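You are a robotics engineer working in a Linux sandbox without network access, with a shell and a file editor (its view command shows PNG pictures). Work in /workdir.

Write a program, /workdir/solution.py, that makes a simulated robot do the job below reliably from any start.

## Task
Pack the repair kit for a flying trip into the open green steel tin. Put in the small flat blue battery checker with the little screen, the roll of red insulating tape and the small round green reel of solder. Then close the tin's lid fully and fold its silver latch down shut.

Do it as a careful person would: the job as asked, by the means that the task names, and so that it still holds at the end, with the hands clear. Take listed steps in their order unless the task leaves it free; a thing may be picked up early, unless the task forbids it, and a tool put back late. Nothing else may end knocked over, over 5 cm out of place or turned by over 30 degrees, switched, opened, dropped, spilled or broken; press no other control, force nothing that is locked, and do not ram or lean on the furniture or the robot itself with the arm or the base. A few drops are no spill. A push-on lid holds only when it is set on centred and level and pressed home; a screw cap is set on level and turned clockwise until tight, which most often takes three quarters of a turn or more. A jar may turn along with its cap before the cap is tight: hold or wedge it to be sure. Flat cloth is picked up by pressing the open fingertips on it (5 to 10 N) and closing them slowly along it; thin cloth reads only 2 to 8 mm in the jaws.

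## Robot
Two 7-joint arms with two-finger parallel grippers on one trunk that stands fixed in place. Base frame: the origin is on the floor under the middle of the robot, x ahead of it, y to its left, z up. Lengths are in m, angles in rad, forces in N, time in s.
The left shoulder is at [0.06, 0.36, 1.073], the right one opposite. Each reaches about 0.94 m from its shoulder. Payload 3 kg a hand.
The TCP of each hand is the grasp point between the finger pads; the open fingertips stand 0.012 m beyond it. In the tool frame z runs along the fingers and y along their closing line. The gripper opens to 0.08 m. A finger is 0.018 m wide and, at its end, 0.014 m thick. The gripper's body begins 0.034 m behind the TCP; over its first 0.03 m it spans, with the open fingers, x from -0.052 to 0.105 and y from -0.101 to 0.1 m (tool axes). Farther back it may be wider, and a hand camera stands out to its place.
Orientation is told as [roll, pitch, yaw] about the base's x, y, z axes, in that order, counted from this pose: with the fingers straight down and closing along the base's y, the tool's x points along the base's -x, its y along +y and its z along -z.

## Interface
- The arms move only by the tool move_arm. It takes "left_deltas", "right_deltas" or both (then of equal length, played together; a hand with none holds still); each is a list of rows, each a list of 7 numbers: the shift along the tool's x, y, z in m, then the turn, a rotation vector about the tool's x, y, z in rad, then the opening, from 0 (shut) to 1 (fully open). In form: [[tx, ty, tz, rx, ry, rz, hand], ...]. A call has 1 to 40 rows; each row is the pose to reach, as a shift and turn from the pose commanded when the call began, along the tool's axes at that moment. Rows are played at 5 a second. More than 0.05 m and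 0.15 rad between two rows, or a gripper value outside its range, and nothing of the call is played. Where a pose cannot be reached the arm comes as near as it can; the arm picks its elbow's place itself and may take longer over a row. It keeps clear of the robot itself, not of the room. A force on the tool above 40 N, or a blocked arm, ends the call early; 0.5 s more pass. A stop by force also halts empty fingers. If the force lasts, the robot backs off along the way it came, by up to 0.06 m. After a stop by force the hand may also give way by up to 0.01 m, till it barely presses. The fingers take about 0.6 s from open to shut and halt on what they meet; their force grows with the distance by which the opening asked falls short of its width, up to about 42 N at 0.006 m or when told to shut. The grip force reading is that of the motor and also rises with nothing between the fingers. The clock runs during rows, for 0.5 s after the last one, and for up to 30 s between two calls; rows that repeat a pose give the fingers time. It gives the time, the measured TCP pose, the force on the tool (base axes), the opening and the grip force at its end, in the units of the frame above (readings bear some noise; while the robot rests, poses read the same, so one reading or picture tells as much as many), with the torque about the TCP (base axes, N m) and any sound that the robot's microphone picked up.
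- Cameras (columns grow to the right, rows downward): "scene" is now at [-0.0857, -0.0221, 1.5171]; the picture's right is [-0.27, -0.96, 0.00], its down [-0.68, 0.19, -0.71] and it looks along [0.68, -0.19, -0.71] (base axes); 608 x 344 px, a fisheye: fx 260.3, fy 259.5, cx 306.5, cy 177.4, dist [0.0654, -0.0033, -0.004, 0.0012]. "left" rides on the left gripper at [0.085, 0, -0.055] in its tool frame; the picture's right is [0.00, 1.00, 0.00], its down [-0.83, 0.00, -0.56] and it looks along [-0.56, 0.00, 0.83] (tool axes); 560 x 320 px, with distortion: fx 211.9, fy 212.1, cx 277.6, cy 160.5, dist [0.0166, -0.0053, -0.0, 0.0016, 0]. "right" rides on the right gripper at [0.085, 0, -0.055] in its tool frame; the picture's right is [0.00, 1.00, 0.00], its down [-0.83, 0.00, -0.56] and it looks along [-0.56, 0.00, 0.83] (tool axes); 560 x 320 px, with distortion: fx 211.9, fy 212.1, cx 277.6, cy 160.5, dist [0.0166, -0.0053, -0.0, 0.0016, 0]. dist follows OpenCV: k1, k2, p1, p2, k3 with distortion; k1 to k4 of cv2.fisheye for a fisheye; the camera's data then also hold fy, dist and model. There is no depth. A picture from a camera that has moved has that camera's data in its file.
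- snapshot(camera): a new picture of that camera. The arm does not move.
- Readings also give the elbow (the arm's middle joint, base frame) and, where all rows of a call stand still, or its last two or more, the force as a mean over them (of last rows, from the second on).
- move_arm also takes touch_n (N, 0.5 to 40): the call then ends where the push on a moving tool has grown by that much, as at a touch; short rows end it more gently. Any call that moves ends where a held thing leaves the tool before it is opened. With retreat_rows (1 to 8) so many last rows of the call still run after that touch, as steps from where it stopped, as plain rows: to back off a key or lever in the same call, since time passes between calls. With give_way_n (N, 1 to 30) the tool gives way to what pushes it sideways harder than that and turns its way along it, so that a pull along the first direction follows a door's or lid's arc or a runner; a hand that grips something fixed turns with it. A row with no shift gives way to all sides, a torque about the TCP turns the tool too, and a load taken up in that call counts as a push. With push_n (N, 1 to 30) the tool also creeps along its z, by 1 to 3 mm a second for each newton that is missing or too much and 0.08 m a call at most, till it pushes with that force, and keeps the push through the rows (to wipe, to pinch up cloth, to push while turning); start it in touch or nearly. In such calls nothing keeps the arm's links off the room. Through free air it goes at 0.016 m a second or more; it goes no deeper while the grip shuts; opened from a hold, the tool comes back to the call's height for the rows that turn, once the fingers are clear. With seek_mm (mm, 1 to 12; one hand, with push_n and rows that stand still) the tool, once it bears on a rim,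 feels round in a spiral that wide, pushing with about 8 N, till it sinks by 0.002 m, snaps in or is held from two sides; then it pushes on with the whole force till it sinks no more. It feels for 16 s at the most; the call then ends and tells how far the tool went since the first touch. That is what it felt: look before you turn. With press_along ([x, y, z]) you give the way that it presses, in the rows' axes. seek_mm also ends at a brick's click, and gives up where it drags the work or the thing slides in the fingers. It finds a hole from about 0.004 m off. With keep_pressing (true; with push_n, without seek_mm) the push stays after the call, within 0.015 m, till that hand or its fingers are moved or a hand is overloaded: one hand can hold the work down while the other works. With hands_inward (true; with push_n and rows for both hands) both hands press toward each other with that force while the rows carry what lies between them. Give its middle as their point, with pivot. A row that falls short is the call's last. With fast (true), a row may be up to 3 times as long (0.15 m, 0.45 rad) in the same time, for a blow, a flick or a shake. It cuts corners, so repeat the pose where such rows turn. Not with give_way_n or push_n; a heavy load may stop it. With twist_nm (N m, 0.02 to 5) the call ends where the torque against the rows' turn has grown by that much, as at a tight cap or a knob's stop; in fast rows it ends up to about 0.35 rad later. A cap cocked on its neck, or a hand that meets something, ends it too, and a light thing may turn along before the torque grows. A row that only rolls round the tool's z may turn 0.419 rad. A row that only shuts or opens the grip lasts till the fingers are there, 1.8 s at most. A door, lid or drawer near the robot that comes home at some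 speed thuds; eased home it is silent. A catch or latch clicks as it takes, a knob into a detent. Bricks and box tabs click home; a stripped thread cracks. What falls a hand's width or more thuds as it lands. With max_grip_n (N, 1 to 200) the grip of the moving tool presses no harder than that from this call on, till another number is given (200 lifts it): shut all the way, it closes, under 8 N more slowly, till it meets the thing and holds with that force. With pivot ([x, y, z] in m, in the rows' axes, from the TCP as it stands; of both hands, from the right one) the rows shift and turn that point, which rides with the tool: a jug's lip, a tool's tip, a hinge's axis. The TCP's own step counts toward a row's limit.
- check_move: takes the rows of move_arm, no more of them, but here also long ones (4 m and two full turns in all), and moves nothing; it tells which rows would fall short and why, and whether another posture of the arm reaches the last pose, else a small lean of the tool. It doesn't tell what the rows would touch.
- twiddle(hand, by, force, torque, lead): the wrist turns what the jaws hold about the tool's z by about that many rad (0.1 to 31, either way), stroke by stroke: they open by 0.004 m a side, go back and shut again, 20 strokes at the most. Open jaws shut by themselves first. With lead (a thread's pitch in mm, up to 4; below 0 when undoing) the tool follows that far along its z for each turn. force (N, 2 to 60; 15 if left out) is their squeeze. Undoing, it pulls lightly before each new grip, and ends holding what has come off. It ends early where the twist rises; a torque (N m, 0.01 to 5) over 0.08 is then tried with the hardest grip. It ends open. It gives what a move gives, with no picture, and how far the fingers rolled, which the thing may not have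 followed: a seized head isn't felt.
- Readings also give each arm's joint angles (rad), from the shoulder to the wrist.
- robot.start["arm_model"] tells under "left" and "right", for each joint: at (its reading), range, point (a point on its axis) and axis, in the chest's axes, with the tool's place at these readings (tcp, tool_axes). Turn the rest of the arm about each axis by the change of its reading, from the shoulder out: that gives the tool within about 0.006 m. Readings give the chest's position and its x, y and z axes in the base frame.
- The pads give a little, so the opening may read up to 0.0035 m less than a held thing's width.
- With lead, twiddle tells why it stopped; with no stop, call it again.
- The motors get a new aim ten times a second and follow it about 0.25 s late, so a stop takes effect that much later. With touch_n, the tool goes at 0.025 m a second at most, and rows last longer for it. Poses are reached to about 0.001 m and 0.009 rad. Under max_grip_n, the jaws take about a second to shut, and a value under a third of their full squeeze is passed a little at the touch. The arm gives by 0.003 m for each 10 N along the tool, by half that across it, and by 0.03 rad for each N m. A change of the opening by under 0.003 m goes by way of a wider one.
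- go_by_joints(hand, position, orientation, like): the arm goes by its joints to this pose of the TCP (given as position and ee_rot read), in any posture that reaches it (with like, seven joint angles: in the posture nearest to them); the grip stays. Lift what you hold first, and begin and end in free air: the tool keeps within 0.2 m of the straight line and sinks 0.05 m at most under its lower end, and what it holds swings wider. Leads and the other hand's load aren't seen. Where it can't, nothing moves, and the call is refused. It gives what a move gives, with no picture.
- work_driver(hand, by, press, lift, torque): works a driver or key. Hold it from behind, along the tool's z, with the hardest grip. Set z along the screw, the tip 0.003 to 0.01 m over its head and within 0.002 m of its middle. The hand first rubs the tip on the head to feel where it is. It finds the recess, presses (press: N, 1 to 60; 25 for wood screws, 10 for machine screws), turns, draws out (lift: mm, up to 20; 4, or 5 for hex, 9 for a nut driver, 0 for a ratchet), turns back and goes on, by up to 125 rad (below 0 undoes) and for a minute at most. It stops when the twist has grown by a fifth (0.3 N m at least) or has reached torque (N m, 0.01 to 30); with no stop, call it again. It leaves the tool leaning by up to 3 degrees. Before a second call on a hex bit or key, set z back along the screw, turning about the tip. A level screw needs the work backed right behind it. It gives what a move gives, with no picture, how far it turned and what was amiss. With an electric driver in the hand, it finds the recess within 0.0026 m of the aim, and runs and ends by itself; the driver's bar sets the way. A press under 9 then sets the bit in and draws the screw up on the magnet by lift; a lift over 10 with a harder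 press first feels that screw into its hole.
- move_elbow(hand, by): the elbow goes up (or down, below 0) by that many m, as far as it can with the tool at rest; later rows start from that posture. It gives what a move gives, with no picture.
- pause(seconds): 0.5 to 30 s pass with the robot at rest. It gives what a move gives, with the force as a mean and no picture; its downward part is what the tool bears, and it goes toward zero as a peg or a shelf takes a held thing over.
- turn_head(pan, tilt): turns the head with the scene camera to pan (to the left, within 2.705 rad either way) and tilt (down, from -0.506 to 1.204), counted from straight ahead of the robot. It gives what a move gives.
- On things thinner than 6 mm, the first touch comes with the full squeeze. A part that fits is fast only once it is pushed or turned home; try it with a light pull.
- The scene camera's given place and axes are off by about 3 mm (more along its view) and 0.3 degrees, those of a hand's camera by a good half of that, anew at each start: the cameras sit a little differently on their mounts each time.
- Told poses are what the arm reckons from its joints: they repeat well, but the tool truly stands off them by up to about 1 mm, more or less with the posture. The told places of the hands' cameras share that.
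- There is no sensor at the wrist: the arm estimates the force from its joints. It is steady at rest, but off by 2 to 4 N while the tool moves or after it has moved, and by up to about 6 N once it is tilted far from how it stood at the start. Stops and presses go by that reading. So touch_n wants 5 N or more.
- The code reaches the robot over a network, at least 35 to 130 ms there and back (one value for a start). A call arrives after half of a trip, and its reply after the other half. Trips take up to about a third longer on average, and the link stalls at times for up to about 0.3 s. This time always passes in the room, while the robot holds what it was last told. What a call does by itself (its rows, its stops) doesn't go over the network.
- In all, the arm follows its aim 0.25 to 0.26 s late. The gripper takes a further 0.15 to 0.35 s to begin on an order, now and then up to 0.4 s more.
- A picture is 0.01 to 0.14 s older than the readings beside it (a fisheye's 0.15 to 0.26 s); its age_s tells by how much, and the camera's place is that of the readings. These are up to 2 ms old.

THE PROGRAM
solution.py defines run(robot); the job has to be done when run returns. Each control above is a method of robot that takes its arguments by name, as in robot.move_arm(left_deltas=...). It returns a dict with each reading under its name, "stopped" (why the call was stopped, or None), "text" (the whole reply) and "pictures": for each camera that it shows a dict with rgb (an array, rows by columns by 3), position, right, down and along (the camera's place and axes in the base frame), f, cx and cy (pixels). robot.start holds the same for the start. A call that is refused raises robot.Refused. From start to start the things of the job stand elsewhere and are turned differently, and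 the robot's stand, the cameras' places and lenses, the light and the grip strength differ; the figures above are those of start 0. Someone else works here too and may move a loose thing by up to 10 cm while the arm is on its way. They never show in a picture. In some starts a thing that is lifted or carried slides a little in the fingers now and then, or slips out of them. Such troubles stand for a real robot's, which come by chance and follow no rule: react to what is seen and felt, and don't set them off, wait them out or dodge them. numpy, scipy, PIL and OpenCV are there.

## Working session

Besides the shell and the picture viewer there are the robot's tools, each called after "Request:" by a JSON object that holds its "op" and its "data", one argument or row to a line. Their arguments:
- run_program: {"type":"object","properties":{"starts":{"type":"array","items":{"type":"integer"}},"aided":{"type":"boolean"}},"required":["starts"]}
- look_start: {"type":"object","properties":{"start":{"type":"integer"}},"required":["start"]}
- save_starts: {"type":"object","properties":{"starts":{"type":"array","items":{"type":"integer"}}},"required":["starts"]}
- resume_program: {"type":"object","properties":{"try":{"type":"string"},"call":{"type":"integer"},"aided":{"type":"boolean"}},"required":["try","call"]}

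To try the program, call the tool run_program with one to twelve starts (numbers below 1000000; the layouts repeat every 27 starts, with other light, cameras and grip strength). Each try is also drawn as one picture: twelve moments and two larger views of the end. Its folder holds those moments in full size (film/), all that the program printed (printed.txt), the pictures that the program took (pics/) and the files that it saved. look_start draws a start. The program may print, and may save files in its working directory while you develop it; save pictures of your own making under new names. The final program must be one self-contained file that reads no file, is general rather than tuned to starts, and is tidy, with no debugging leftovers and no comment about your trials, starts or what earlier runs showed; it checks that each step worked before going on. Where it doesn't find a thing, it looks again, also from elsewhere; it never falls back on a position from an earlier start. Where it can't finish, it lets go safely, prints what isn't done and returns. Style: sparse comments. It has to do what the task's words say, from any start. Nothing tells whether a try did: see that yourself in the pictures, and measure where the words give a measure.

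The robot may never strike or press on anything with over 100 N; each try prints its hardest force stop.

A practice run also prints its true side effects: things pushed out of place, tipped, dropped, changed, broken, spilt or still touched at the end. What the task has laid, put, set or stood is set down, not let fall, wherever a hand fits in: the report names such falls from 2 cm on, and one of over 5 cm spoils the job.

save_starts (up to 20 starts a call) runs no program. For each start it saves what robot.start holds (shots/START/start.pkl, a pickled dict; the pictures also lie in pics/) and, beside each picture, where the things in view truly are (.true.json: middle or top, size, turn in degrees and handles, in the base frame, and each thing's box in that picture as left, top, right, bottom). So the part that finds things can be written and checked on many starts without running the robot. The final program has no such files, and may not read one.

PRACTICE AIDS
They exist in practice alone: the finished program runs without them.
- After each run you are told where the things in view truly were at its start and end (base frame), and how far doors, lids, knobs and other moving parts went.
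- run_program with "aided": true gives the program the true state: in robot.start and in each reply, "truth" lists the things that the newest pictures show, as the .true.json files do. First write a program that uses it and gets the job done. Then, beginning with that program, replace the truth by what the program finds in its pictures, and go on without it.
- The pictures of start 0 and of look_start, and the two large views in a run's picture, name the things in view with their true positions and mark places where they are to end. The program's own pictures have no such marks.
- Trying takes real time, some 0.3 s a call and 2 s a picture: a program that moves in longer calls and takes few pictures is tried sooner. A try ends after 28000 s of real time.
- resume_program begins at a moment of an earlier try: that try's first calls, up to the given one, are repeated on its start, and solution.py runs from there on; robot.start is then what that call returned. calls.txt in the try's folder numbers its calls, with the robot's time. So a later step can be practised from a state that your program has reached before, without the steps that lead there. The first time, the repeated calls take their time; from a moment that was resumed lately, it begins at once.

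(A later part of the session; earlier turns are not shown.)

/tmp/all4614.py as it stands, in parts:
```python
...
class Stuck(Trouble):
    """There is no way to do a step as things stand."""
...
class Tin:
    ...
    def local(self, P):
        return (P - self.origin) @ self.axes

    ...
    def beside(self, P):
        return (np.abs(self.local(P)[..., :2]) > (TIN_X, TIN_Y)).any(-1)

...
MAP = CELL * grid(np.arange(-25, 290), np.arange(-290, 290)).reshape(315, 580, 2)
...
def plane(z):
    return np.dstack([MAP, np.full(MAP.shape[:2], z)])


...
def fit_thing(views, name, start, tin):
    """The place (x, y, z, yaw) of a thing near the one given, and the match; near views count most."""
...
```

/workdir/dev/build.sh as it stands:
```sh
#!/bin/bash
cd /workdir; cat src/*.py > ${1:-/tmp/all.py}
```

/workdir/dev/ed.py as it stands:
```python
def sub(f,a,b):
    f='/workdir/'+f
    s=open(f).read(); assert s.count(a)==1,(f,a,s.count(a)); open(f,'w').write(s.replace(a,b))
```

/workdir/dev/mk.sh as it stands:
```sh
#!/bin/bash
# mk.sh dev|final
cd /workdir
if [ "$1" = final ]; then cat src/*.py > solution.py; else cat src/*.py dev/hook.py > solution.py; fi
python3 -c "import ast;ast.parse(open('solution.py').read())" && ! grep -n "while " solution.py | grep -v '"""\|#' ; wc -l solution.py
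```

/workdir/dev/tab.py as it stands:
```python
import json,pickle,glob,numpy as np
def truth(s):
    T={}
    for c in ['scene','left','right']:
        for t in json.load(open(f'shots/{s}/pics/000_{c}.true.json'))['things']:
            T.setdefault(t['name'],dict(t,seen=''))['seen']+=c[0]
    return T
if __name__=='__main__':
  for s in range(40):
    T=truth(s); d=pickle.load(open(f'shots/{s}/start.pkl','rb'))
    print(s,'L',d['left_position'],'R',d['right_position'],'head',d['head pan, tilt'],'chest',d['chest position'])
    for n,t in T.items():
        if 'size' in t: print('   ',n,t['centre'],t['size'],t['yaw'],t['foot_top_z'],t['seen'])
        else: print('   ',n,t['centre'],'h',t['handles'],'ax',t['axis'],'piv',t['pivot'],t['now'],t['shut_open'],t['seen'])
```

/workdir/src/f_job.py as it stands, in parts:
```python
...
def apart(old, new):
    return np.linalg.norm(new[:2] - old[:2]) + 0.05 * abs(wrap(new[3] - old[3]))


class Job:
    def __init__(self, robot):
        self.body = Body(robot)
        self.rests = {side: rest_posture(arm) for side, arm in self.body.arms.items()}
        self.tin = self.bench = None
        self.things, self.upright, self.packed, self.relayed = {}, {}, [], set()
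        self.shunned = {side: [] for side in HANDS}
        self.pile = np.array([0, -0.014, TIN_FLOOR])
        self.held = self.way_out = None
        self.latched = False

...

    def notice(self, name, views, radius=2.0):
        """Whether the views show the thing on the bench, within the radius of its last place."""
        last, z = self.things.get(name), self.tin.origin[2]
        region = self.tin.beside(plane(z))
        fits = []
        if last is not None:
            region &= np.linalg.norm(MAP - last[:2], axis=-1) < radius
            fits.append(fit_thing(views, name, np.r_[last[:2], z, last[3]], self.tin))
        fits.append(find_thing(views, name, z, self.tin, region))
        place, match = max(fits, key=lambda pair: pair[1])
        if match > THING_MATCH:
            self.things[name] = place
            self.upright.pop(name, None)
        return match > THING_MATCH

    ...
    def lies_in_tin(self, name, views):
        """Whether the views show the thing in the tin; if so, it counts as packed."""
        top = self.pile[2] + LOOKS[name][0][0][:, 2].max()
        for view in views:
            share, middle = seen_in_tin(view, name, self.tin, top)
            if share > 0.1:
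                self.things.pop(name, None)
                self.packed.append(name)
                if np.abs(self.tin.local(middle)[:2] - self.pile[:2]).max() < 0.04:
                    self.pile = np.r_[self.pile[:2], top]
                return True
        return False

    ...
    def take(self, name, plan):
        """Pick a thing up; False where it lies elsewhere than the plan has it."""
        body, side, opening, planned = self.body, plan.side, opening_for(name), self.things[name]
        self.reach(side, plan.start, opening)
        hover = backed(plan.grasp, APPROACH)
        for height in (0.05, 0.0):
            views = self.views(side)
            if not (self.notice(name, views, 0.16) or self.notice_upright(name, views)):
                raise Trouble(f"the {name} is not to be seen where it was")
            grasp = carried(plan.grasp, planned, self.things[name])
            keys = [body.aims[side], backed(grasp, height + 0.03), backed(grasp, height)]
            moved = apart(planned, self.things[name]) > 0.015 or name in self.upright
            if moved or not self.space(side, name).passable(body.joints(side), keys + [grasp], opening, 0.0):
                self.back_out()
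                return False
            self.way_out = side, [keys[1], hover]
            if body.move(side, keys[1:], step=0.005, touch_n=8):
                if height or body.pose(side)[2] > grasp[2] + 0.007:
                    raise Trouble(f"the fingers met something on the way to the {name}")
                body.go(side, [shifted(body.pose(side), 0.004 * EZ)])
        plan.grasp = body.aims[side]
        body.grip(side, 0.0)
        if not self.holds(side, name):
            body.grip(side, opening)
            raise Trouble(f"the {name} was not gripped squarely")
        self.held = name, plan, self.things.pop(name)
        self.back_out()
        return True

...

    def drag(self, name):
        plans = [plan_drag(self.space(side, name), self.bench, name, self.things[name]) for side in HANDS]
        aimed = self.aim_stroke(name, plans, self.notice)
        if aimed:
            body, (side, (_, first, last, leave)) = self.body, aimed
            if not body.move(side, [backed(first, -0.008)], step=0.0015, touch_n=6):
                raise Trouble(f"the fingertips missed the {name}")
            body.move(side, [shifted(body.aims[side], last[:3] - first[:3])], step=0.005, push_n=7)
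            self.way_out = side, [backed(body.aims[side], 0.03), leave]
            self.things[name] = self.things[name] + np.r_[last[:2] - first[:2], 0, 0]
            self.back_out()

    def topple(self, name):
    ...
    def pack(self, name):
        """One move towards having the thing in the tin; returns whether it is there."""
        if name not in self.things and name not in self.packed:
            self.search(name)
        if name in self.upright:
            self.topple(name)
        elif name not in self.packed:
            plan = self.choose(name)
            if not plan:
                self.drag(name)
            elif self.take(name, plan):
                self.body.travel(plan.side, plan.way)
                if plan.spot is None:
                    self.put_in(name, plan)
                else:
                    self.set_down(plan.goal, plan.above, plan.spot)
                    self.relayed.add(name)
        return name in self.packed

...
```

```bash
cd /workdir && for s in 71 74; do echo "=== $s"; grep -v "^      \|view#\|park\|fit_[ctr][hae]" runs/017_start$s/dev.log | cut -c1-220 | head -50; done
```

```text
=== 71
  > survey [] sim=0 real=0
    fit_tin n=3 m=0.89 [0.628 0.114 0.899 1.553 1.71 ] err(tin xyz)=[ 1.   0.9 -0.9] +2.0 lid=98.0 latch=100.0
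    fit_tin n=3 m=0.89 [0.628 0.114 0.899 1.553 1.71 ] err(tin xyz)=[ 1.   0.9 -0.9] +2.0 lid=98.0 latch=100.0
    fit_tin n=3 m=0.89 [0.628 0.114 0.899 1.553 1.71 ] err(tin xyz)=[ 1.   0.9 -0.9] +2.0 lid=98.0 latch=100.0
    fit_tin n=6 m=0.91 [0.628 0.115 0.899 1.554 1.71 ] err(tin xyz)=[ 1.7  0.8 -1.5] +2.0 lid=98.0 latch=100.0
    fit_tin n=6 m=0.91 [0.628 0.115 0.9   1.553 1.71 ] err(tin xyz)=[1.6 1.5 0. ] +2.0 lid=98.0 latch=100.0
  > choose ['checker'] sim=6 real=28
    plan left c=5.8 fall=0.032 drop=0.007 grasp=[ 0. 30.  4.] goal=[ 0.    -0.001  0.068] [  0. -18. 179.] hops=2 spot=None
  > take ['checker'] sim=6 real=33
  > put_in ['checker'] sim=40 real=81
    fit_tin n=2 m=0.93 [0.629 0.113 0.9   1.53  1.71 ] err(tin xyz)=[-0.4 -0.4  0. ] +0.6 lid=98.0 latch=100.0
  > peek ['checker', 'left'] sim=54 real=106
  > lies_in_tin ['checker'] sim=55 real=123
    in tin True pile=[ 0.    -0.01   0.004] true=[-0.002  0.006  0.017] [np.float64(0.28)]
  > recover [] sim=55 real=123
  > choose ['tape'] sim=55 real=123
Stuck: neither hand gets the tape deep enough into the tin.
  > recover [] sim=55 real=125
  > choose ['reel'] sim=55 real=125
  > drag ['reel'] sim=55 real=130
  > choose ['reel'] sim=92 real=233
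  > drag ['reel'] sim=92 real=262
  > choose ['reel'] sim=111 real=284
  > drag ['reel'] sim=111 real=296
  > choose ['reel'] sim=130 real=319
  > drag ['reel'] sim=130 real=335
  > choose ['reel'] sim=150 real=355
  > drag ['reel'] sim=150 real=363
  > choose ['reel'] sim=170 real=385
  > drag ['reel'] sim=170 real=392
  > choose ['reel'] sim=194 real=415
  > drag ['reel'] sim=194 real=421
  > choose ['reel'] sim=212 real=441
  > drag ['reel'] sim=212 real=448
  > choose ['reel'] sim=232 real=465
  > drag ['reel'] sim=232 real=470
  > choose ['reel'] sim=253 real=490
  > drag ['reel'] sim=253 real=496
  > recover [] sim=275 real=519
  > choose ['tape'] sim=275 real=519
Stuck: neither hand gets the tape deep enough into the tin.
  > recover [] sim=275 real=521
  > choose ['reel'] sim=275 real=521
  > drag ['reel'] sim=275 real=525
  > choose ['reel'] sim=295 real=547
  > drag ['reel'] sim=295 real=552
  > choose ['reel'] sim=314 real=570
  > drag ['reel'] sim=314 real=576
  > choose ['reel'] sim=334 real=599
  > drag ['reel'] sim=334 real=604
=== 74
  > survey [] sim=0 real=0
    fit_tin n=3 m=0.93 [0.699 0.015 0.902 2.228 1.71 ] err(tin xyz)=[-0.3  2.3  2.5] -0.3 lid=98.0 latch=100.0
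    fit_tin n=3 m=0.93 [0.699 0.015 0.902 2.228 1.71 ] err(tin xyz)=[-0.3  2.3  2.5] -0.3 lid=98.0 latch=100.0
    fit_tin n=3 m=0.93 [0.699 0.015 0.902 2.228 1.71 ] err(tin xyz)=[-0.3  2.3  2.5] -0.3 lid=98.0 latch=100.0
    fit_tin n=6 m=0.92 [0.702 0.016 0.9   2.214 1.71 ] err(tin xyz)=[-1.4 -0.1 -0.5] -1.1 lid=98.0 latch=100.0
    fit_tin n=6 m=0.92 [0.701 0.016 0.9   2.215 1.71 ] err(tin xyz)=[-1.2  0.2  0. ] -1.1 lid=98.0 latch=100.0
  > choose ['checker'] sim=6 real=21
    plan left c=6.2 fall=0.031 drop=0.003 grasp=[  0.  30. 273.] goal=[-0.003  0.002  0.073] [  4. -21. 217.] hops=2 spot=None
  > take ['checker'] sim=6 real=26
  > put_in ['checker'] sim=34 real=70
    fit_tin n=2 m=0.93 [0.701 0.016 0.9   2.219 1.71 ] err(tin xyz)=[-1.4  0.2  0. ] -0.9 lid=98.0 latch=100.0
  > peek ['checker', 'left'] sim=49 real=181
  > lies_in_tin ['checker'] sim=50 real=184
    in tin True pile=[-0.005 -0.011  0.004] true=[-0.005 -0.002  0.017] [np.float64(0.19)]
  > recover [] sim=50 real=184
  > choose ['tape'] sim=50 real=184
Stuck: neither hand gets the tape deep enough into the tin.
  > recover [] sim=50 real=189
  > choose ['reel'] sim=50 real=189
  > drag ['reel'] sim=50 real=205
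  > choose ['reel'] sim=80 real=239
  > drag ['reel'] sim=80 real=250
  > choose ['reel'] sim=101 real=271
  > drag ['reel'] sim=101 real=281
  > choose ['reel'] sim=120 real=302
  > drag ['reel'] sim=120 real=308
  > choose ['reel'] sim=141 real=332
  > drag ['reel'] sim=141 real=336
  > choose ['reel'] sim=158 real=357
  > drag ['reel'] sim=158 real=361
  > choose ['reel'] sim=175 real=378
  > drag ['reel'] sim=175 real=382
  > choose ['reel'] sim=192 real=398
  > drag ['reel'] sim=192 real=402
  > choose ['reel'] sim=208 real=419
  > drag ['reel'] sim=208 real=423
  > choose ['reel'] sim=226 real=440
  > drag ['reel'] sim=226 real=445
  > recover [] sim=242 real=464
  > choose ['tape'] sim=242 real=464
Stuck: neither hand gets the tape deep enough into the tin.
  > recover [] sim=242 real=465
  > choose ['reel'] sim=242 real=465
  > drag ['reel'] sim=242 real=469
  > choose ['reel'] sim=262 real=489
  > drag ['reel'] sim=262 real=493
  > choose ['reel'] sim=281 real=514
  > drag ['reel'] sim=281 real=518
  > choose ['reel'] sim=300 real=538
  > drag ['reel'] sim=300 real=542
```

```bash
cd /workdir && for s in 54 80; do echo "=== $s"; grep -B16 -A12 "slipped out" runs/017_start$s/dev.log | cut -c1-220 ; done; grep -c thud runs/017_*/dev.log
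```

```text
=== 54
    view#7 left tint=[ 0.06 -0.08]
    fit_checker n=1 m=0.85 [0.687 0.364 0.9   4.099] err=[ 4.1 -1.9] -0 true=[0.683, 0.366, 0.913]
    fit_checker n=1 m=0.85 [0.687 0.364 0.9   4.099] err=[ 4.1 -1.9] -0 true=[0.683, 0.366, 0.913]
      26.3 move left rows=12 {'touch_n': 8} p=[0.6666, 0.3789, 0.9181] r=[0.0, -20.0, -35.0] F=[-0.4, -0.6, 0.9] w=0.08  
      28.2 move left rows=5  p=[0.6666, 0.3789, 0.9182] r=[0.0, -20.0, -35.0] F=[-0.3, -0.4, 0.8] w=0.0617  
      30.0 move left rows=6  p=[0.6321, 0.401, 1.0118] r=[0.0, -20.0, -35.0] F=[0.3, -0.2, 1.3] w=0.0617  
      32.0 go_b left dq=0.36  p=[0.6483, 0.4023, 1.1484] r=[-13.0, -7.0, 10.0] F=[-0.6, -0.6, 0.3] w=0.0617  
      35.0 go_b left dq=0.04  p=[0.6407, 0.1966, 1.3195] r=[-5.0, 11.0, 83.0] F=[0.1, 0.9, 0.4] w=0.0617  
      36.2 go_b left dq=0.04  p=[0.6593, 0.1221, 1.2189] r=[1.0, 3.0, 97.0] F=[-0.9, 0.6, 1.1] w=0.0617  
      37.5 go_b left dq=0.05  p=[0.6598, 0.1222, 1.1088] r=[-0.0, 6.0, 96.0] F=[0.0, 0.0, -0.2] w=0.0617  
  > put_in ['checker'] sim=38 real=163
    view#8 left tint=[ 0.06 -0.08]
    view#9 scene tint=[ 0.1  -0.11]
    fit_tin n=2 m=0.89 [0.658 0.144 0.9   0.094 1.71 ] err(tin xyz)=[-1.7  2.7  0. ] -0.6 lid=98.0 latch=100.0
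      38.7 move left rows=2 {'touch_n': 8} p=[0.6599, 0.1223, 1.1085] r=[0.0, 6.0, 96.0] F=[0.2, -0.1, -0.2] w=0.0617  
      45.8 move left rows=30 {'touch_n': 8} p=[0.6599, 0.1221, 0.9719] r=[0.0, 6.0, 96.0] F=[-1.2, 0.0, 0.3] w=0.0 stopped in row 30 (left hand): the held thing left the tool; 
Trouble: the checker slipped out over the tin.
  > recover [] sim=46 real=177
      47.5 move left rows=3  p=[0.6599, 0.1221, 0.9719] r=[0.0, 6.0, 96.0] F=[-1.2, -0.1, 0.5] w=0.08  
      49.5 move left rows=7  p=[0.6591, 0.1226, 1.1088] r=[-0.0, 6.0, 96.0] F=[0.0, -0.3, -0.3] w=0.08  
  > search ['checker'] sim=50 real=181
  > park ['left'] sim=50 real=181
      51.2 go_b left dq=0.06  p=[0.5723, 0.1574, 1.2112] r=[-4.0, 11.0, 67.0] F=[0.8, 1.0, -0.4] w=0.08  
      52.5 go_b left dq=0.03  p=[0.4587, 0.1958, 1.3004] r=[-10.0, 1.0, 39.0] F=[0.4, -0.4, 1.1] w=0.08  
      55.1 go_b left dq=0.02  p=[0.3301, 0.4394, 1.4] r=[0.0, -0.0, 0.0] F=[-1.1, -1.4, 1.0] w=0.08  
  > park ['right'] sim=55 real=188
    view#10 scene tint=[ 0.1  -0.11]
    view#11 left tint=[ 0.08 -0.09]
    view#12 right tint=[ 0.11 -0.08]
=== 80
    fit_checker n=1 m=1.00 [0.245 0.714 0.9   4.938] err=[1.5 2.4] -0 true=[0.243, 0.712, 0.913]
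      44.9 move left rows=13 {'touch_n': 8} p=[0.2034, 0.705, 0.9646] r=[-0.0, -20.0, 13.0] F=[0.8, 1.4, 0.9] w=0.0801  
    view#12 left tint=[ 0.2  -0.15]
    fit_checker n=1 m=0.86 [0.245 0.715 0.9   4.94 ] err=[2.4 2.7] +0 true=[0.243, 0.712, 0.913]
    fit_checker n=1 m=0.86 [0.245 0.715 0.9   4.94 ] err=[2.4 2.7] +0 true=[0.243, 0.712, 0.913]
      48.6 move left rows=12 {'touch_n': 8} p=[0.2214, 0.7091, 0.918] r=[-0.0, -20.0, 13.0] F=[0.8, 1.0, 2.8] w=0.0801  
      50.5 move left rows=5  p=[0.221, 0.7093, 0.9181] r=[-0.0, -20.0, 13.0] F=[1.7, 1.1, 2.1] w=0.0617  
      52.2 move left rows=6  p=[0.1849, 0.7018, 1.0127] r=[0.0, -20.0, 12.0] F=[0.2, 1.1, -0.2] w=0.0617  
      54.0 go_b left dq=0.01  p=[0.3296, 0.6056, 1.1179] r=[1.0, -1.0, -36.0] F=[0.0, 0.6, 0.4] w=0.0617  
      55.2 go_b left dq=0.04  p=[0.3736, 0.5568, 1.1082] r=[0.0, 6.0, -66.0] F=[0.0, 0.5, 0.9] w=0.0617  
  > put_in ['checker'] sim=55 real=202
    view#13 left tint=[ 0.22 -0.14]
    view#14 scene tint=[ 0.15 -0.13]
    fit_tin n=2 m=0.93 [0.385 0.531 0.9   3.573 1.71 ] err(tin xyz)=[-3.4  0.   0. ] +0.7 lid=98.0 latch=100.0
      56.4 move left rows=2 {'touch_n': 8} p=[0.3736, 0.5556, 1.1078] r=[0.0, 6.0, -65.0] F=[0.2, 0.2, 0.5] w=0.0617  
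      59.1 move left rows=30 {'touch_n': 8} p=[0.3741, 0.5563, 1.0622] r=[0.0, 6.0, -65.0] F=[0.6, -0.2, 1.2] w=0.0 stopped in row 11 (left hand): the held thing left the tool; 
Trouble: the checker slipped out over the tin.
  > recover [] sim=59 real=209
      61.0 move left rows=3  p=[0.3742, 0.5563, 1.0616] r=[0.0, 6.0, -65.0] F=[0.2, 0.4, 1.4] w=0.0796  
      62.1 move left rows=3  p=[0.3736, 0.5552, 1.1077] r=[0.0, 6.0, -65.0] F=[0.8, 0.2, -1.5] w=0.0796  
  > search ['checker'] sim=62 real=212
  > park ['left'] sim=62 real=212
      63.5 go_b left dq=0.02  p=[0.3388, 0.548, 1.2805] r=[3.0, 2.0, -26.0] F=[1.2, 1.0, -1.1] w=0.0796  
      64.9 go_b left dq=0.02  p=[0.3299, 0.4395, 1.4007] r=[0.0, -0.0, 0.0] F=[0.0, 2.1, 1.1] w=0.0796  
  > park ['right'] sim=65 real=215
    view#15 scene tint=[ 0.14 -0.13]
    view#16 left tint=[ 0.2  -0.14]
    view#17 right tint=[ 0.13 -0.12]
    fit_tin n=3 m=0.85 [0.384 0.531 0.9   3.565 1.71 ] err(tin xyz)=[-2.8 -1.1  0. ] +0.2 lid=98.0 latch=100.0
runs/017_start54/dev.log:0
runs/017_start57/dev.log:1
runs/017_start58/dev.log:0
runs/017_start61/dev.log:0
runs/017_start62/dev.log:0
runs/017_start66/dev.log:1
runs/017_start70/dev.log:0
runs/017_start71/dev.log:0
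runs/017_start74/dev.log:0
runs/017_start76/dev.log:0
runs/017_start78/dev.log:0
runs/017_start80/dev.log:0
```

```bash
cd /workdir && for s in 78 80; do echo "=== $s"; grep -v "^      \|park" runs/017_start$s/dev.log | grep -B7 -A12 "not to be seen" | cut -c1-180 ; done; grep thud runs/017_*/dev.log | cut -c1-250
```

```text
=== 78
    plan left c=4.2 fall=0.022 drop=0.009 grasp=[  0. -20. 188.] goal=[-0.004 -0.025  0.052] [  4.   0. 245.] hops=2 spot=None
  > take ['checker'] sim=6 real=135
    view#6 left tint=[ 0.08 -0.1 ]
    fit_checker n=1 m=0.92 [0.662 0.216 0.9   1.726] err=[-1.3 -0.4] -0 true=[0.663, 0.216, 0.913]
    fit_checker n=1 m=0.92 [0.662 0.216 0.9   1.726] err=[-1.3 -0.4] -0 true=[0.663, 0.216, 0.913]
    view#7 left tint=[ 0.09 -0.1 ]
    upright checker None 
Trouble: the checker is not to be seen where it was.
  > recover [] sim=25 real=155
  > search ['checker'] sim=27 real=157
    view#8 scene tint=[ 0.21 -0.36]
    view#9 left tint=[ 0.09 -0.11]
    view#10 right tint=[ 0.09 -0.1 ]
    fit_tin n=3 m=0.92 [0.705 0.024 0.9   2.696 1.71 ] err(tin xyz)=[-0.3  3.2  0. ] -0.5 lid=98.0 latch=100.0
    fit_checker n=3 m=0.62 [0.755 0.214 0.9   1.762] err=[-0.2 -2. ] +1 true=[0.755, 0.216, 0.913]
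  > choose ['checker'] sim=32 real=171
    plan left c=5.0 fall=0.026 drop=0.018 grasp=[  0. -10.  11.] goal=[-0.004 -0.025  0.052] [  4.   0. 244.] hops=2 spot=None
  > take ['checker'] sim=32 real=175
    view#11 left tint=[ 0.1  -0.11]
    fit_checker n=1 m=1.00 [0.754 0.216 0.9   1.755] err=[-0.6  0.2] +1 true=[0.755, 0.216, 0.913]
=== 80
    view#6 left tint=[ 0.21 -0.16]
    fit_checker n=1 m=0.79 [0.242 0.71  0.9   4.93 ] err=[-1.  -1.9] -1 true=[0.243, 0.712, 0.913]
    fit_checker n=1 m=0.79 [0.242 0.71  0.9   4.93 ] err=[-1.  -1.9] -1 true=[0.243, 0.712, 0.913]
    view#7 left tint=[ 0.22 -0.17]
    fit_checker n=1 m=0.37 [0.242 0.71  0.9   4.939] err=[-0.9 -2. ] -0 true=[0.243, 0.712, 0.913]
    fit_checker n=1 m=0.37 [0.242 0.71  0.9   4.938] err=[-0.9 -2. ] -0 true=[0.243, 0.712, 0.913]
    upright checker None 
Trouble: the checker is not to be seen where it was.
  > recover [] sim=24 real=150
  > search ['checker'] sim=27 real=151
    view#8 scene tint=[ 0.14 -0.13]
    view#9 left tint=[ 0.2  -0.15]
    view#10 right tint=[ 0.1  -0.11]
    fit_tin n=3 m=0.91 [0.385 0.531 0.9   3.563 1.71 ] err(tin xyz)=[-3.2 -0.9  0. ] +0.2 lid=98.0 latch=100.0
    fit_checker n=3 m=0.87 [0.243 0.715 0.9   4.931] err=[-0.3  3.1] -0 true=[0.243, 0.712, 0.913]
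    fit_checker n=3 m=0.87 [0.243 0.715 0.9   4.931] err=[-0.3  3.1] -0 true=[0.243, 0.712, 0.913]
  > choose ['checker'] sim=32 real=164
    plan left c=4.2 fall=0.020 drop=0.005 grasp=[  0. -20. 373.] goal=[-0.    -0.027  0.052] [  0.   6. 294.] hops=2 spot=None
  > take ['checker'] sim=32 real=172
    view#11 left tint=[ 0.2  -0.14]
--
    view#24 left tint=[ 0.25 -0.17]
    fit_reel n=1 m=0.85 [0.498 0.282 0.9   0.   ] err=[2.3 1.8] +0 true=[0.496, 0.28, 0.911]
    fit_reel n=1 m=0.85 [0.498 0.282 0.9   0.   ] err=[2.3 1.8] +0 true=[0.496, 0.28, 0.911]
    view#25 left tint=[ 0.25 -0.17]
    fit_reel n=1 m=0.40 [0.498 0.282 0.9   0.   ] err=[2.  2.3] +0 true=[0.496, 0.28, 0.911]
    fit_reel n=1 m=0.39 [0.498 0.282 0.9   0.   ] err=[2.1 2.3] +0 true=[0.496, 0.28, 0.911]
    upright reel None 
Trouble: the reel is not to be seen where it was.
  > recover [] sim=125 real=308
  > search ['reel'] sim=126 real=309
    view#26 scene tint=[ 0.14 -0.13]
    view#27 left tint=[ 0.2  -0.14]
    view#28 right tint=[ 0.13 -0.12]
    fit_tin n=3 m=0.80 [0.384 0.531 0.9   3.567 1.71 ] err(tin xyz)=[-2.9 -1.1  0. ] +0.4 lid=98.0 latch=100.0
    fit_reel n=3 m=0.87 [0.495 0.28  0.9   0.   ] err=[-1. -0.] +0 true=[0.496, 0.28, 0.911]
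    fit_reel n=3 m=0.87 [0.495 0.28  0.9   0.   ] err=[-1. -0.] +0 true=[0.496, 0.28, 0.911]
  > choose ['reel'] sim=131 real=316
    plan left c=3.6 fall=0.003 drop=0.003 grasp=[0. 0. 0.] goal=[-0.    -0.013  0.065] [  0.   0. 294.] hops=4 spot=None
  > take ['reel'] sim=131 real=320
    view#29 left tint=[ 0.26 -0.19]
runs/017_start57/dev.log:      150.3 move left rows=39  p=[0.7308, 0.0696, 1.0466] r=[0.0, 16.0, -89.0] F=[0.3, -1.8, 6.1] w=0.032  ['heard: thud']
runs/017_start66/dev.log:      180.1 move left rows=39  p=[0.5472, 0.1389, 1.0473] r=[0.0, -15.0, -44.0] F=[-0.8, -1.4, 0.8] w=0.032  ['heard: thud']
```

```bash
cd /workdir && python3 dev/lg.py 2 017_start80:7,25,6,24 && cat dev/dataset.py | head -40; cat dev/fit_test.py
```

```text
# builds /tmp/ds.pkl : views (entries) with truth, from logs and saved starts
exec(open('/workdir/dev/lg.py').read().split("if __name__")[0])
from tab import truth
rng=np.random.default_rng(0)
D=[]
for r in sorted(glob.glob('/workdir/runs/01[3-9]_start*/log.pkl')):
    r=r.split('/')[-2]; L=load(r); last={}
    for k,e in enumerate(L):
        if 'steel battery tin' not in e['truth']: continue
        key=(e['cam'],tuple(np.round(np.array(e['pic']['position'])/0.02)),tuple(np.round(np.array(e['pic']['along'])/0.2)))
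        if key in last: continue
        last[key]=1
        D.append(dict(e,id=f'{r}#{k}'))
print(len(D))
for s in range(40):
    st=pickle.load(open(f'/workdir/shots/{s}/start.pkl','rb')); arms={h:Arm(h,st) for h in HANDS}
    sp=[arms[h].spheres(np.array(st[h+'_joint angles']),0.08) for h in HANDS]
    sp=np.vstack([c for c,_ in sp]),np.concatenate([r for _,r in sp]); os.chdir('/workdir'); T=truth(s)
    for c in CAMERAS:
        pic=dict(st['pictures'][c]); pic['rgb']=cv2.imencode('.png',np.asarray(pic['rgb']))[1]
        D.append(dict(cam=c,pic=pic,spheres=sp,tint=BENCH_TINT,truth=T,id=f's{s}{c[0]}',held=None))
pickle.dump(D,open('/tmp/ds.pkl','wb')); print(len(D))
exec(open('/workdir/dev/lg.py').read().split("if __name__")[0])
from multiprocessing import Pool
D=pickle.load(open('/tmp/ds.pkl','rb'))
if len(sys.argv)>1 and sys.argv[1].endswith('.py'): exec(open(sys.argv[1]).read())
cv2.setNumThreads(1)
def one(i):
    e=D[i]; rng=np.random.default_rng(i); out=[]
    v=mkview(e); tin=true_tin(e)
    for n in NM:
        t=e['truth'].get(NM[n])
        if not t: continue
        p=true_place(e,n)
        if abs(t['centre'][2]-0.9-SIZES[n][2]/2)<0.003 and tin.beside(p[:3]) and not (e['held'] and e['held'][0]==n):
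            pa=Patch(v,v.rgb,thing_model(n)(p)[:1],0.002,0.011,tin)
            if pa.share>0.7 and len(pa.rays)>60:
                q,m=fit_thing([v],n,p+rng.normal(size=4)*[.003,.003,0,.06*(n=='checker')],tin)
                out.append(('true',e['id'],n,e['cam'],pa.far,m,np.linalg.norm((q-p)[:2])*1000,abs(np.degrees(q[3]-p[3]))))
        if e['id'][0]=='s' or i%3==0:
            q,m=find_thing([v],n,0.9,tin,(np.linalg.norm(MAP-p[:2],axis=-1)>0.07)&tin.beside(plane(0.9)))
            if q is not None and np.linalg.norm(q[:2]-p[:2])>0.04 and not (e['held'] and e['held'][0]==n): out.append(('false',e['id'],n,e['cam'],np.linalg.norm(q[:3]-v.eye),m,q))
    return out
if __name__=='__main__':
    t0=time.time()
    with Pool(2) as P: R=[x for o in P.map(one,range(len(D)),8) for x in o]
    pickle.dump(R,open('/tmp/R.pkl','wb'))
    for n in NM:
        for lab,f in (('near',lambda r:r[4]<0.27),('mid',lambda r:r[4]>=0.27 and r[3]!='scene'),('scene',lambda r:r[3]=='scene')):
            T=[r for r in R if r[0]=='true' and r[2]==n and f(r)]; F=[r for r in R if r[0]=='false' and r[2]==n and f(r)]
            m=np.array([r[5] for r in T]); er=np.array([r[6] for r in T]); fm=np.sort([r[5] for r in F])[::-1]
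            print(n,lab,len(T),'m pct 2/10/50',np.percentile(m,[2,10,50]).round(2),'err 50/90/98',np.percentile(er[m>.5],[50,90,98]).round(1),'yaw',np.percentile([r[7] for r in T if r[5]>.5],[50,98]).round(1),'false',fm[:5].round(2))
            print('     low',[(r[1].replace('_start','s'),round(r[5],2)) for r in sorted(T,key=lambda r:r[5])[:7] if r[5]<.6],'hi',[(r[1].replace('_start','s'),round(r[5],2)) for r in sorted(F,key=lambda r:-r[5])[:4] if r[5]>.3])
    print(time.time()-t0)
```

View /tmp/s.png

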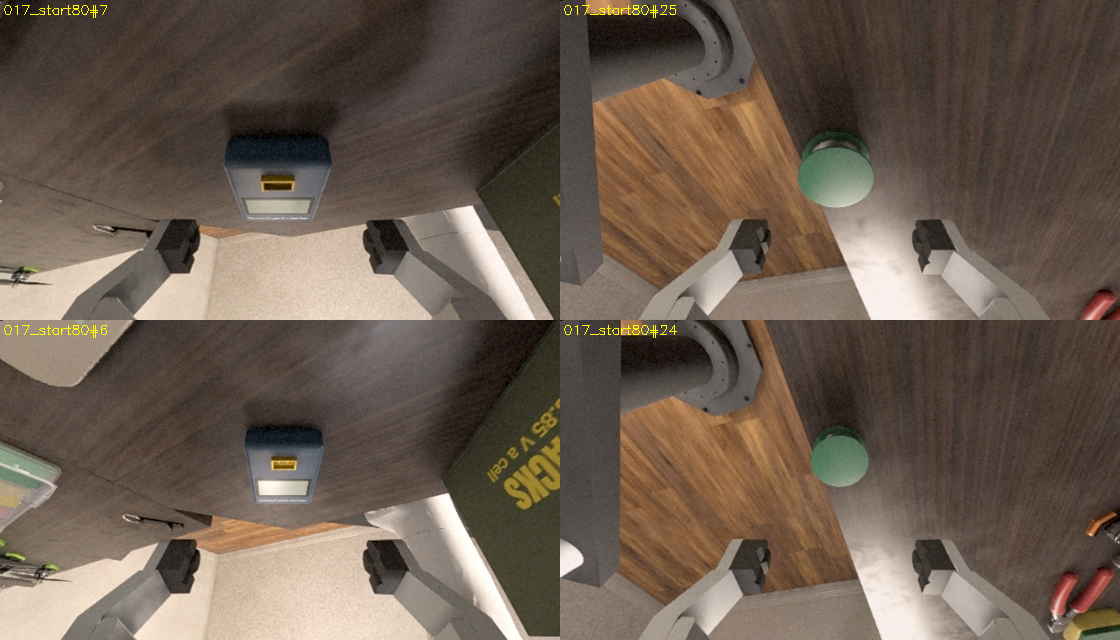

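```bash
cd /workdir && python3 - <<'E'
exec(open('dev/ed.py').read())
sub('src/f_job.py','''    def notice(self, name, views, radius=2.0):
        """Whether the views show the thing on the bench, within the radius of its last place."""
        last, z = self.things.get(name), self.tin.origin[2]
        region = self.tin.beside(plane(z))
        fits = []
        if last is not None:
            region &= np.linalg.norm(MAP - last[:2], axis=-1) < radius
            fits.append(fit_thing(views, name, np.r_[last[:2], z, last[3]], self.tin))
''','''    def notice(self, name, views, expected=False):
        """Whether the views show the thing on the bench; where it is expected, a fair match confirms it."""
        last, z = self.things.get(name), self.tin.origin[2]
        region = self.tin.beside(plane(z))
        fits = []
        if last is not None:
            place, match = fit_thing(views, name, np.r_[last[:2], z, last[3]], self.tin)
            fits.append((place, match * (2.5 if expected and apart(last, place) < 0.008 else 1)))
        if expected:
            region &= np.linalg.norm(MAP - last[:2], axis=-1) < 0.16
''')
sub('src/f_job.py',"self.notice(name, views, 0.16)","self.notice(name, views, expected=True)")
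sub('src/f_job.py',"if np.abs(self.tin.local(middle)[:2] - self.pile[:2]).max() < 0.04:","if (np.abs(self.tin.local(middle)[:2] - self.pile[:2]) < (0.04, 0.07)).all():")
sub('src/f_job.py',"self.things, self.upright, self.packed, self.relayed = {}, {}, [], set()","self.things, self.upright = {}, {}\n        self.packed, self.relayed, self.dragged = [], [], []")
sub('src/f_job.py',"self.relayed.add(name)","self.relayed.append(name)")
sub('src/f_job.py','''    def drag(self, name):
''','''    def drag(self, name):
        if self.dragged.count(name) == 3:
            raise Stuck(f"no way was found to take the {name} into the tin")
''')
sub('src/f_job.py','''            self.things[name] = self.things[name] + np.r_[last[:2] - first[:2], 0, 0]
''','''            self.things[name] = self.things[name] + np.r_[last[:2] - first[:2], 0, 0]
            self.dragged.append(name)
''')
E
dev/mk.sh dev; grep -A3 "start 17 \|start 20 " /tmp/o2b.txt -A5 | cut -c1-330
```

```text
443:            while chain[-1] != 1:
1885 solution.py
start 17 yaw 87
   checker  left c=5.7 fall=26/1 g_p=30 rel=[  0. -18.] hops=2 zmax=1.14 xmin=0.63 3.6s
   tape     none -> relay  right c=4.9 fall=2/2 g_p=0 rel=[0. 0.] hops=1 zmax=1.08 xmin=0.65 [ 0.65 -0.11  0.9   1.52] 11.1s
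   tape     left c=4.6 fall=28/22 g_p=0 rel=[  0. -18.] hops=2 zmax=1.11 xmin=0.65 12.6s
   reel     left c=2.6 fall=3/3 g_p=-20 rel=[  0. -18.] hops=2 zmax=1.16 xmin=0.63 3.5s
start 18 yaw -19
--
start 20 yaw 128
   checker  left c=6.6 fall=31/3 g_p=30 rel=[  4. -21.] hops=2 zmax=1.13 xmin=0.70 2.2s
   tape     left c=7.1 fall=33/33 g_p=-20 rel=[  0. -21.] hops=4 zmax=1.30 xmin=0.63 1.8s
   reel     none -> relay  right c=3.9 fall=2/2 g_p=20 rel=[ 0. 20.] hops=3 zmax=1.21 xmin=0.63 [0.63 0.19 0.9  2.23] 10.1s
   reel     left c=2.6 fall=12/7 g_p=0 rel=[  0. -21.] hops=2 zmax=1.12 xmin=0.63 11.0s
start 21 yaw -69
```

Request:
{"op": "run_program", "data": {
  "starts": [71,74,98,101],
  "aided": true
}}

```text
start 71: the program ran to its end; ended at 266 s after 118 calls; force stops 0; side effects: none; picture: runs/018_start71/film.png
truly, at the start (base frame, m): pack checker middle [0.624, 0.367, 0.913], turned 94.0 degrees; steel battery tin middle [0.632, 0.113, 0.967], turned 87.0 degrees; insulating tape middle [0.764, -0.322, 0.909], turned 90.0 degrees; solder reel middle [0.772, -0.113, 0.911], turned -107.0 degrees; battery tin lid middle [0.552, 0.116, 1.104], turned to 98.0 degrees (shut 0.0, open 98.0); battery tin latch middle [0.53, 0.118, 1.191], turned to 100.0 degrees (shut 0.0, open 100.0)
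truly, at the end (base frame, m): steel battery tin middle [0.632, 0.113, 0.967], turned 87.0 degrees; battery tin lid middle [0.631, 0.113, 1.038], turned to -0.0 degrees (shut 0.0, open 98.0); battery tin latch middle [0.701, 0.11, 1.011], turned to 0.1 degrees (shut 0.0, open 100.0)
truly, parts that move: battery tin lid turns from 0 (shut) to 98 (open) degrees: 98 at the start, -0 to 98 on the way, -0 at the end; battery tin latch turns from 0 (shut) to 100 (open) degrees: 100 at the start, 0.1 to 100 on the way, 0.1 at the end; case clip turns from 0 (shut) to 90 (open) degrees: -0 at the start, -0 to -0 on the way, -0 at the end; key ring turns from -5 (shut) to 150 (open) degrees: -0.5 at the start, -0.5 to -0.5 on the way, -0.5 at the end; second drone motor turns from 0 (shut) to 360 (open) degrees: -0 at the start, -0 to -0 on the way, -0 at the end; second drone motor turns from 0 (shut) to 360 (open) degrees: -0 at the start, -0 to -0 on the way, -0 at the end; second drone motor turns from 0 (shut) to 360 (open) degrees: -0 at the start, -0 to -0 on the way, -0 at the end; second drone motor turns from 0 (shut) to 360 (open) degrees: -0 at the start, -0 to -0 on the way, -0 at the end
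The kit is packed and the tin is latched.

start 74: the program ran to its end; ended at 724 s after 345 calls; force stops 0; side effects: none; picture: runs/018_start74/film.png
truly, at the start (base frame, m): pack checker middle [0.734, 0.376, 0.913], turned -177.0 degrees; steel battery tin middle [0.703, 0.019, 0.967], turned 128.0 degrees; insulating tape middle [0.675, -0.242, 0.909], turned -71.0 degrees; solder reel middle [0.738, -0.341, 0.911], turned -27.0 degrees; battery tin lid middle [0.64, -0.03, 1.104], turned to 98.0 degrees (shut 0.0, open 98.0); battery tin latch middle [0.622, -0.044, 1.191], turned to 100.0 degrees (shut 0.0, open 100.0)
truly, at the end (base frame, m): pack checker middle [0.818, 0.328, 0.913], turned -176.0 degrees; steel battery tin middle [0.703, 0.019, 0.967], turned 128.0 degrees; insulating tape middle [0.675, -0.242, 0.909], turned -71.0 degrees; solder reel middle [0.718, -0.376, 0.911], turned -27.0 degrees; battery tin lid middle [0.64, -0.03, 1.104], turned to 98.0 degrees (shut 0.0, open 98.0); battery tin latch middle [0.622, -0.044, 1.191], turned to 100.0 degrees (shut 0.0, open 100.0)
truly, parts that move: battery tin lid turns from 0 (shut) to 98 (open) degrees: 98 at the start, 98 to 98 on the way, 98 at the end; battery tin latch turns from 0 (shut) to 100 (open) degrees: 100 at the start, 100 to 100 on the way, 100 at the end; case clip turns from 0 (shut) to 90 (open) degrees: -0 at the start, -0 to -0 on the way, -0 at the end; kitchen scale tare button slides from 0 (shut) to 2 (open) mm: -0 at the start, -0 to -0 on the way, -0 at the end; key ring turns from -5 (shut) to 150 (open) degrees: -0.5 at the start, -0.5 to -0.5 on the way, -0.5 at the end; heat-shrink case lid turns from 0 (shut) to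 100 (open) degrees: -0 at the start, -0 to -0 on the way, -0 at the end; second drone motor turns from 0 (shut) to 360 (open) degrees: -0 at the start, -0 to -0 on the way, -0 at the end; second drone motor turns from 0 (shut) to 360 (open) degrees: -0 at the start, -0 to -0 on the way, -0 at the end
Trouble: the checker is not to be seen where it was.
Trouble: the fingers met something on the way to the checker.
Trouble: the fingers met something on the way to the checker.
Trouble: the fingers met something on the way to the checker.
Trouble: the fingers met something on the way to the checker.
Trouble: the fingers met something on the way to the checker.
Trouble: the fingers met something on the way to the checker.
Trouble: the fingers met something on the way to the checker.
Trouble: the fingers met something on the way to the checker.
Trouble: the fingers met something on the way to the checker.
Stuck: neither hand gets the tape deep enough into the tin.
Stuck: no way was found to take the reel into the tin.
Trouble: the fingers met something on the way to the checker.
Trouble: the fingers met something on the way to the checker.
Trouble: the fingers met something on the way to the checker.
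Trouble: the fingers met something on the way to the checker.
Trouble: the fingers met something on the way to the checker.
Trouble: the fingers met something on the way to the checker.
Trouble: the fingers met something on the way to the checker.
Trouble: the fingers met something on the way to the checker.
Trouble: the fingers met something on the way to the checker.
Trouble: the fingers met something on the way to the checker.
Stuck: neither hand gets the tape deep enough into the tin.
Stuck: no way was found to take the reel into the tin.
Not done: the checker is not in the tin; the tape is not in the tin; the reel is not in the tin; the lid is not shut; the latch is not folded shut.

start 98: the program ran to its end; ended at 259 s after 118 calls; force stops 0; side effects: none; picture: runs/018_start98/film.png
truly, at the start (base frame, m): pack checker middle [0.624, 0.367, 0.913], turned 94.0 degrees; steel battery tin middle [0.632, 0.113, 0.967], turned 87.0 degrees; insulating tape middle [0.764, -0.322, 0.909], turned 90.0 degrees; solder reel middle [0.772, -0.113, 0.911], turned -107.0 degrees; battery tin lid middle [0.552, 0.116, 1.104], turned to 98.0 degrees (shut 0.0, open 98.0); battery tin latch middle [0.53, 0.118, 1.191], turned to 100.0 degrees (shut 0.0, open 100.0)
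truly, at the end (base frame, m): steel battery tin middle [0.632, 0.114, 0.967], turned 87.0 degrees; battery tin lid middle [0.631, 0.114, 1.038], turned to -0.0 degrees (shut 0.0, open 98.0); battery tin latch middle [0.7, 0.11, 1.011], turned to 0.1 degrees (shut 0.0, open 100.0)
truly, parts that move: battery tin lid turns from 0 (shut) to 98 (open) degrees: 98 at the start, -0 to 98 on the way, -0 at the end; battery tin latch turns from 0 (shut) to 100 (open) degrees: 100 at the start, 0.1 to 100 on the way, 0.1 at the end; case clip turns from 0 (shut) to 90 (open) degrees: -0 at the start, -0 to -0 on the way, -0 at the end; key ring turns from -5 (shut) to 150 (open) degrees: -0.5 at the start, -0.5 to -0.5 on the way, -0.5 at the end; second drone motor turns from 0 (shut) to 360 (open) degrees: -0 at the start, -0 to -0 on the way, -0 at the end; second drone motor turns from 0 (shut) to 360 (open) degrees: -0 at the start, -0 to -0 on the way, -0 at the end; second drone motor turns from 0 (shut) to 360 (open) degrees: -0 at the start, -0 to -0 on the way, -0 at the end; second drone motor turns from 0 (shut) to 360 (open) degrees: -0 at the start, -0 to -0 on the way, -0 at the end
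The kit is packed and the tin is latched.

start 101: the program ran to its end; ended at 263 s after 135 calls; force stops 0; side effects: pack checker was let fall 3 cm into its place; insulating tape was let fall 2 cm into its place; picture: runs/018_start101/film.png
truly, at the start (base frame, m): pack checker middle [0.734, 0.376, 0.913], turned -177.0 degrees; steel battery tin middle [0.703, 0.019, 0.967], turned 128.0 degrees; insulating tape middle [0.675, -0.242, 0.909], turned -71.0 degrees; solder reel middle [0.738, -0.341, 0.911], turned -27.0 degrees; battery tin lid middle [0.64, -0.03, 1.104], turned to 98.0 degrees (shut 0.0, open 98.0); battery tin latch middle [0.622, -0.044, 1.191], turned to 100.0 degrees (shut 0.0, open 100.0)
truly, at the end (base frame, m): steel battery tin middle [0.702, 0.022, 0.967], turned 128.0 degrees; battery tin lid middle [0.701, 0.021, 1.038], turned to -0.0 degrees (shut 0.0, open 98.0); battery tin latch middle [0.757, 0.064, 1.011], turned to 0.1 degrees (shut 0.0, open 100.0)
truly, parts that move: battery tin lid turns from 0 (shut) to 98 (open) degrees: 98 at the start, -0 to 98 on the way, -0 at the end; battery tin latch turns from 0 (shut) to 100 (open) degrees: 100 at the start, 0.1 to 100 on the way, 0.1 at the end; case clip turns from 0 (shut) to 90 (open) degrees: -0 at the start, -0 to -0 on the way, -0 at the end; kitchen scale tare button slides from 0 (shut) to 2 (open) mm: -0 at the start, -0 to -0 on the way, -0 at the end; second drone motor turns from 0 (shut) to 360 (open) degrees: -0 at the start, -0 to -0 on the way, -0 at the end; second drone motor turns from 0 (shut) to 360 (open) degrees: -0 at the start, -0 to -0 on the way, -0 at the end; second drone motor turns from 0 (shut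) to 360 (open) degrees: -0 at the start, -0 to -0 on the way, -0 at the end; second drone motor turns from 0 (shut) to 360 (open) degrees: -0 at the start, -0 to -0 on the way, -0 at the end
Trouble: the left arm was stopped (stopped (left hand): the held thing left the tool; the commanded pose is now the measured one).
The kit is packed and the tin is latched.
```

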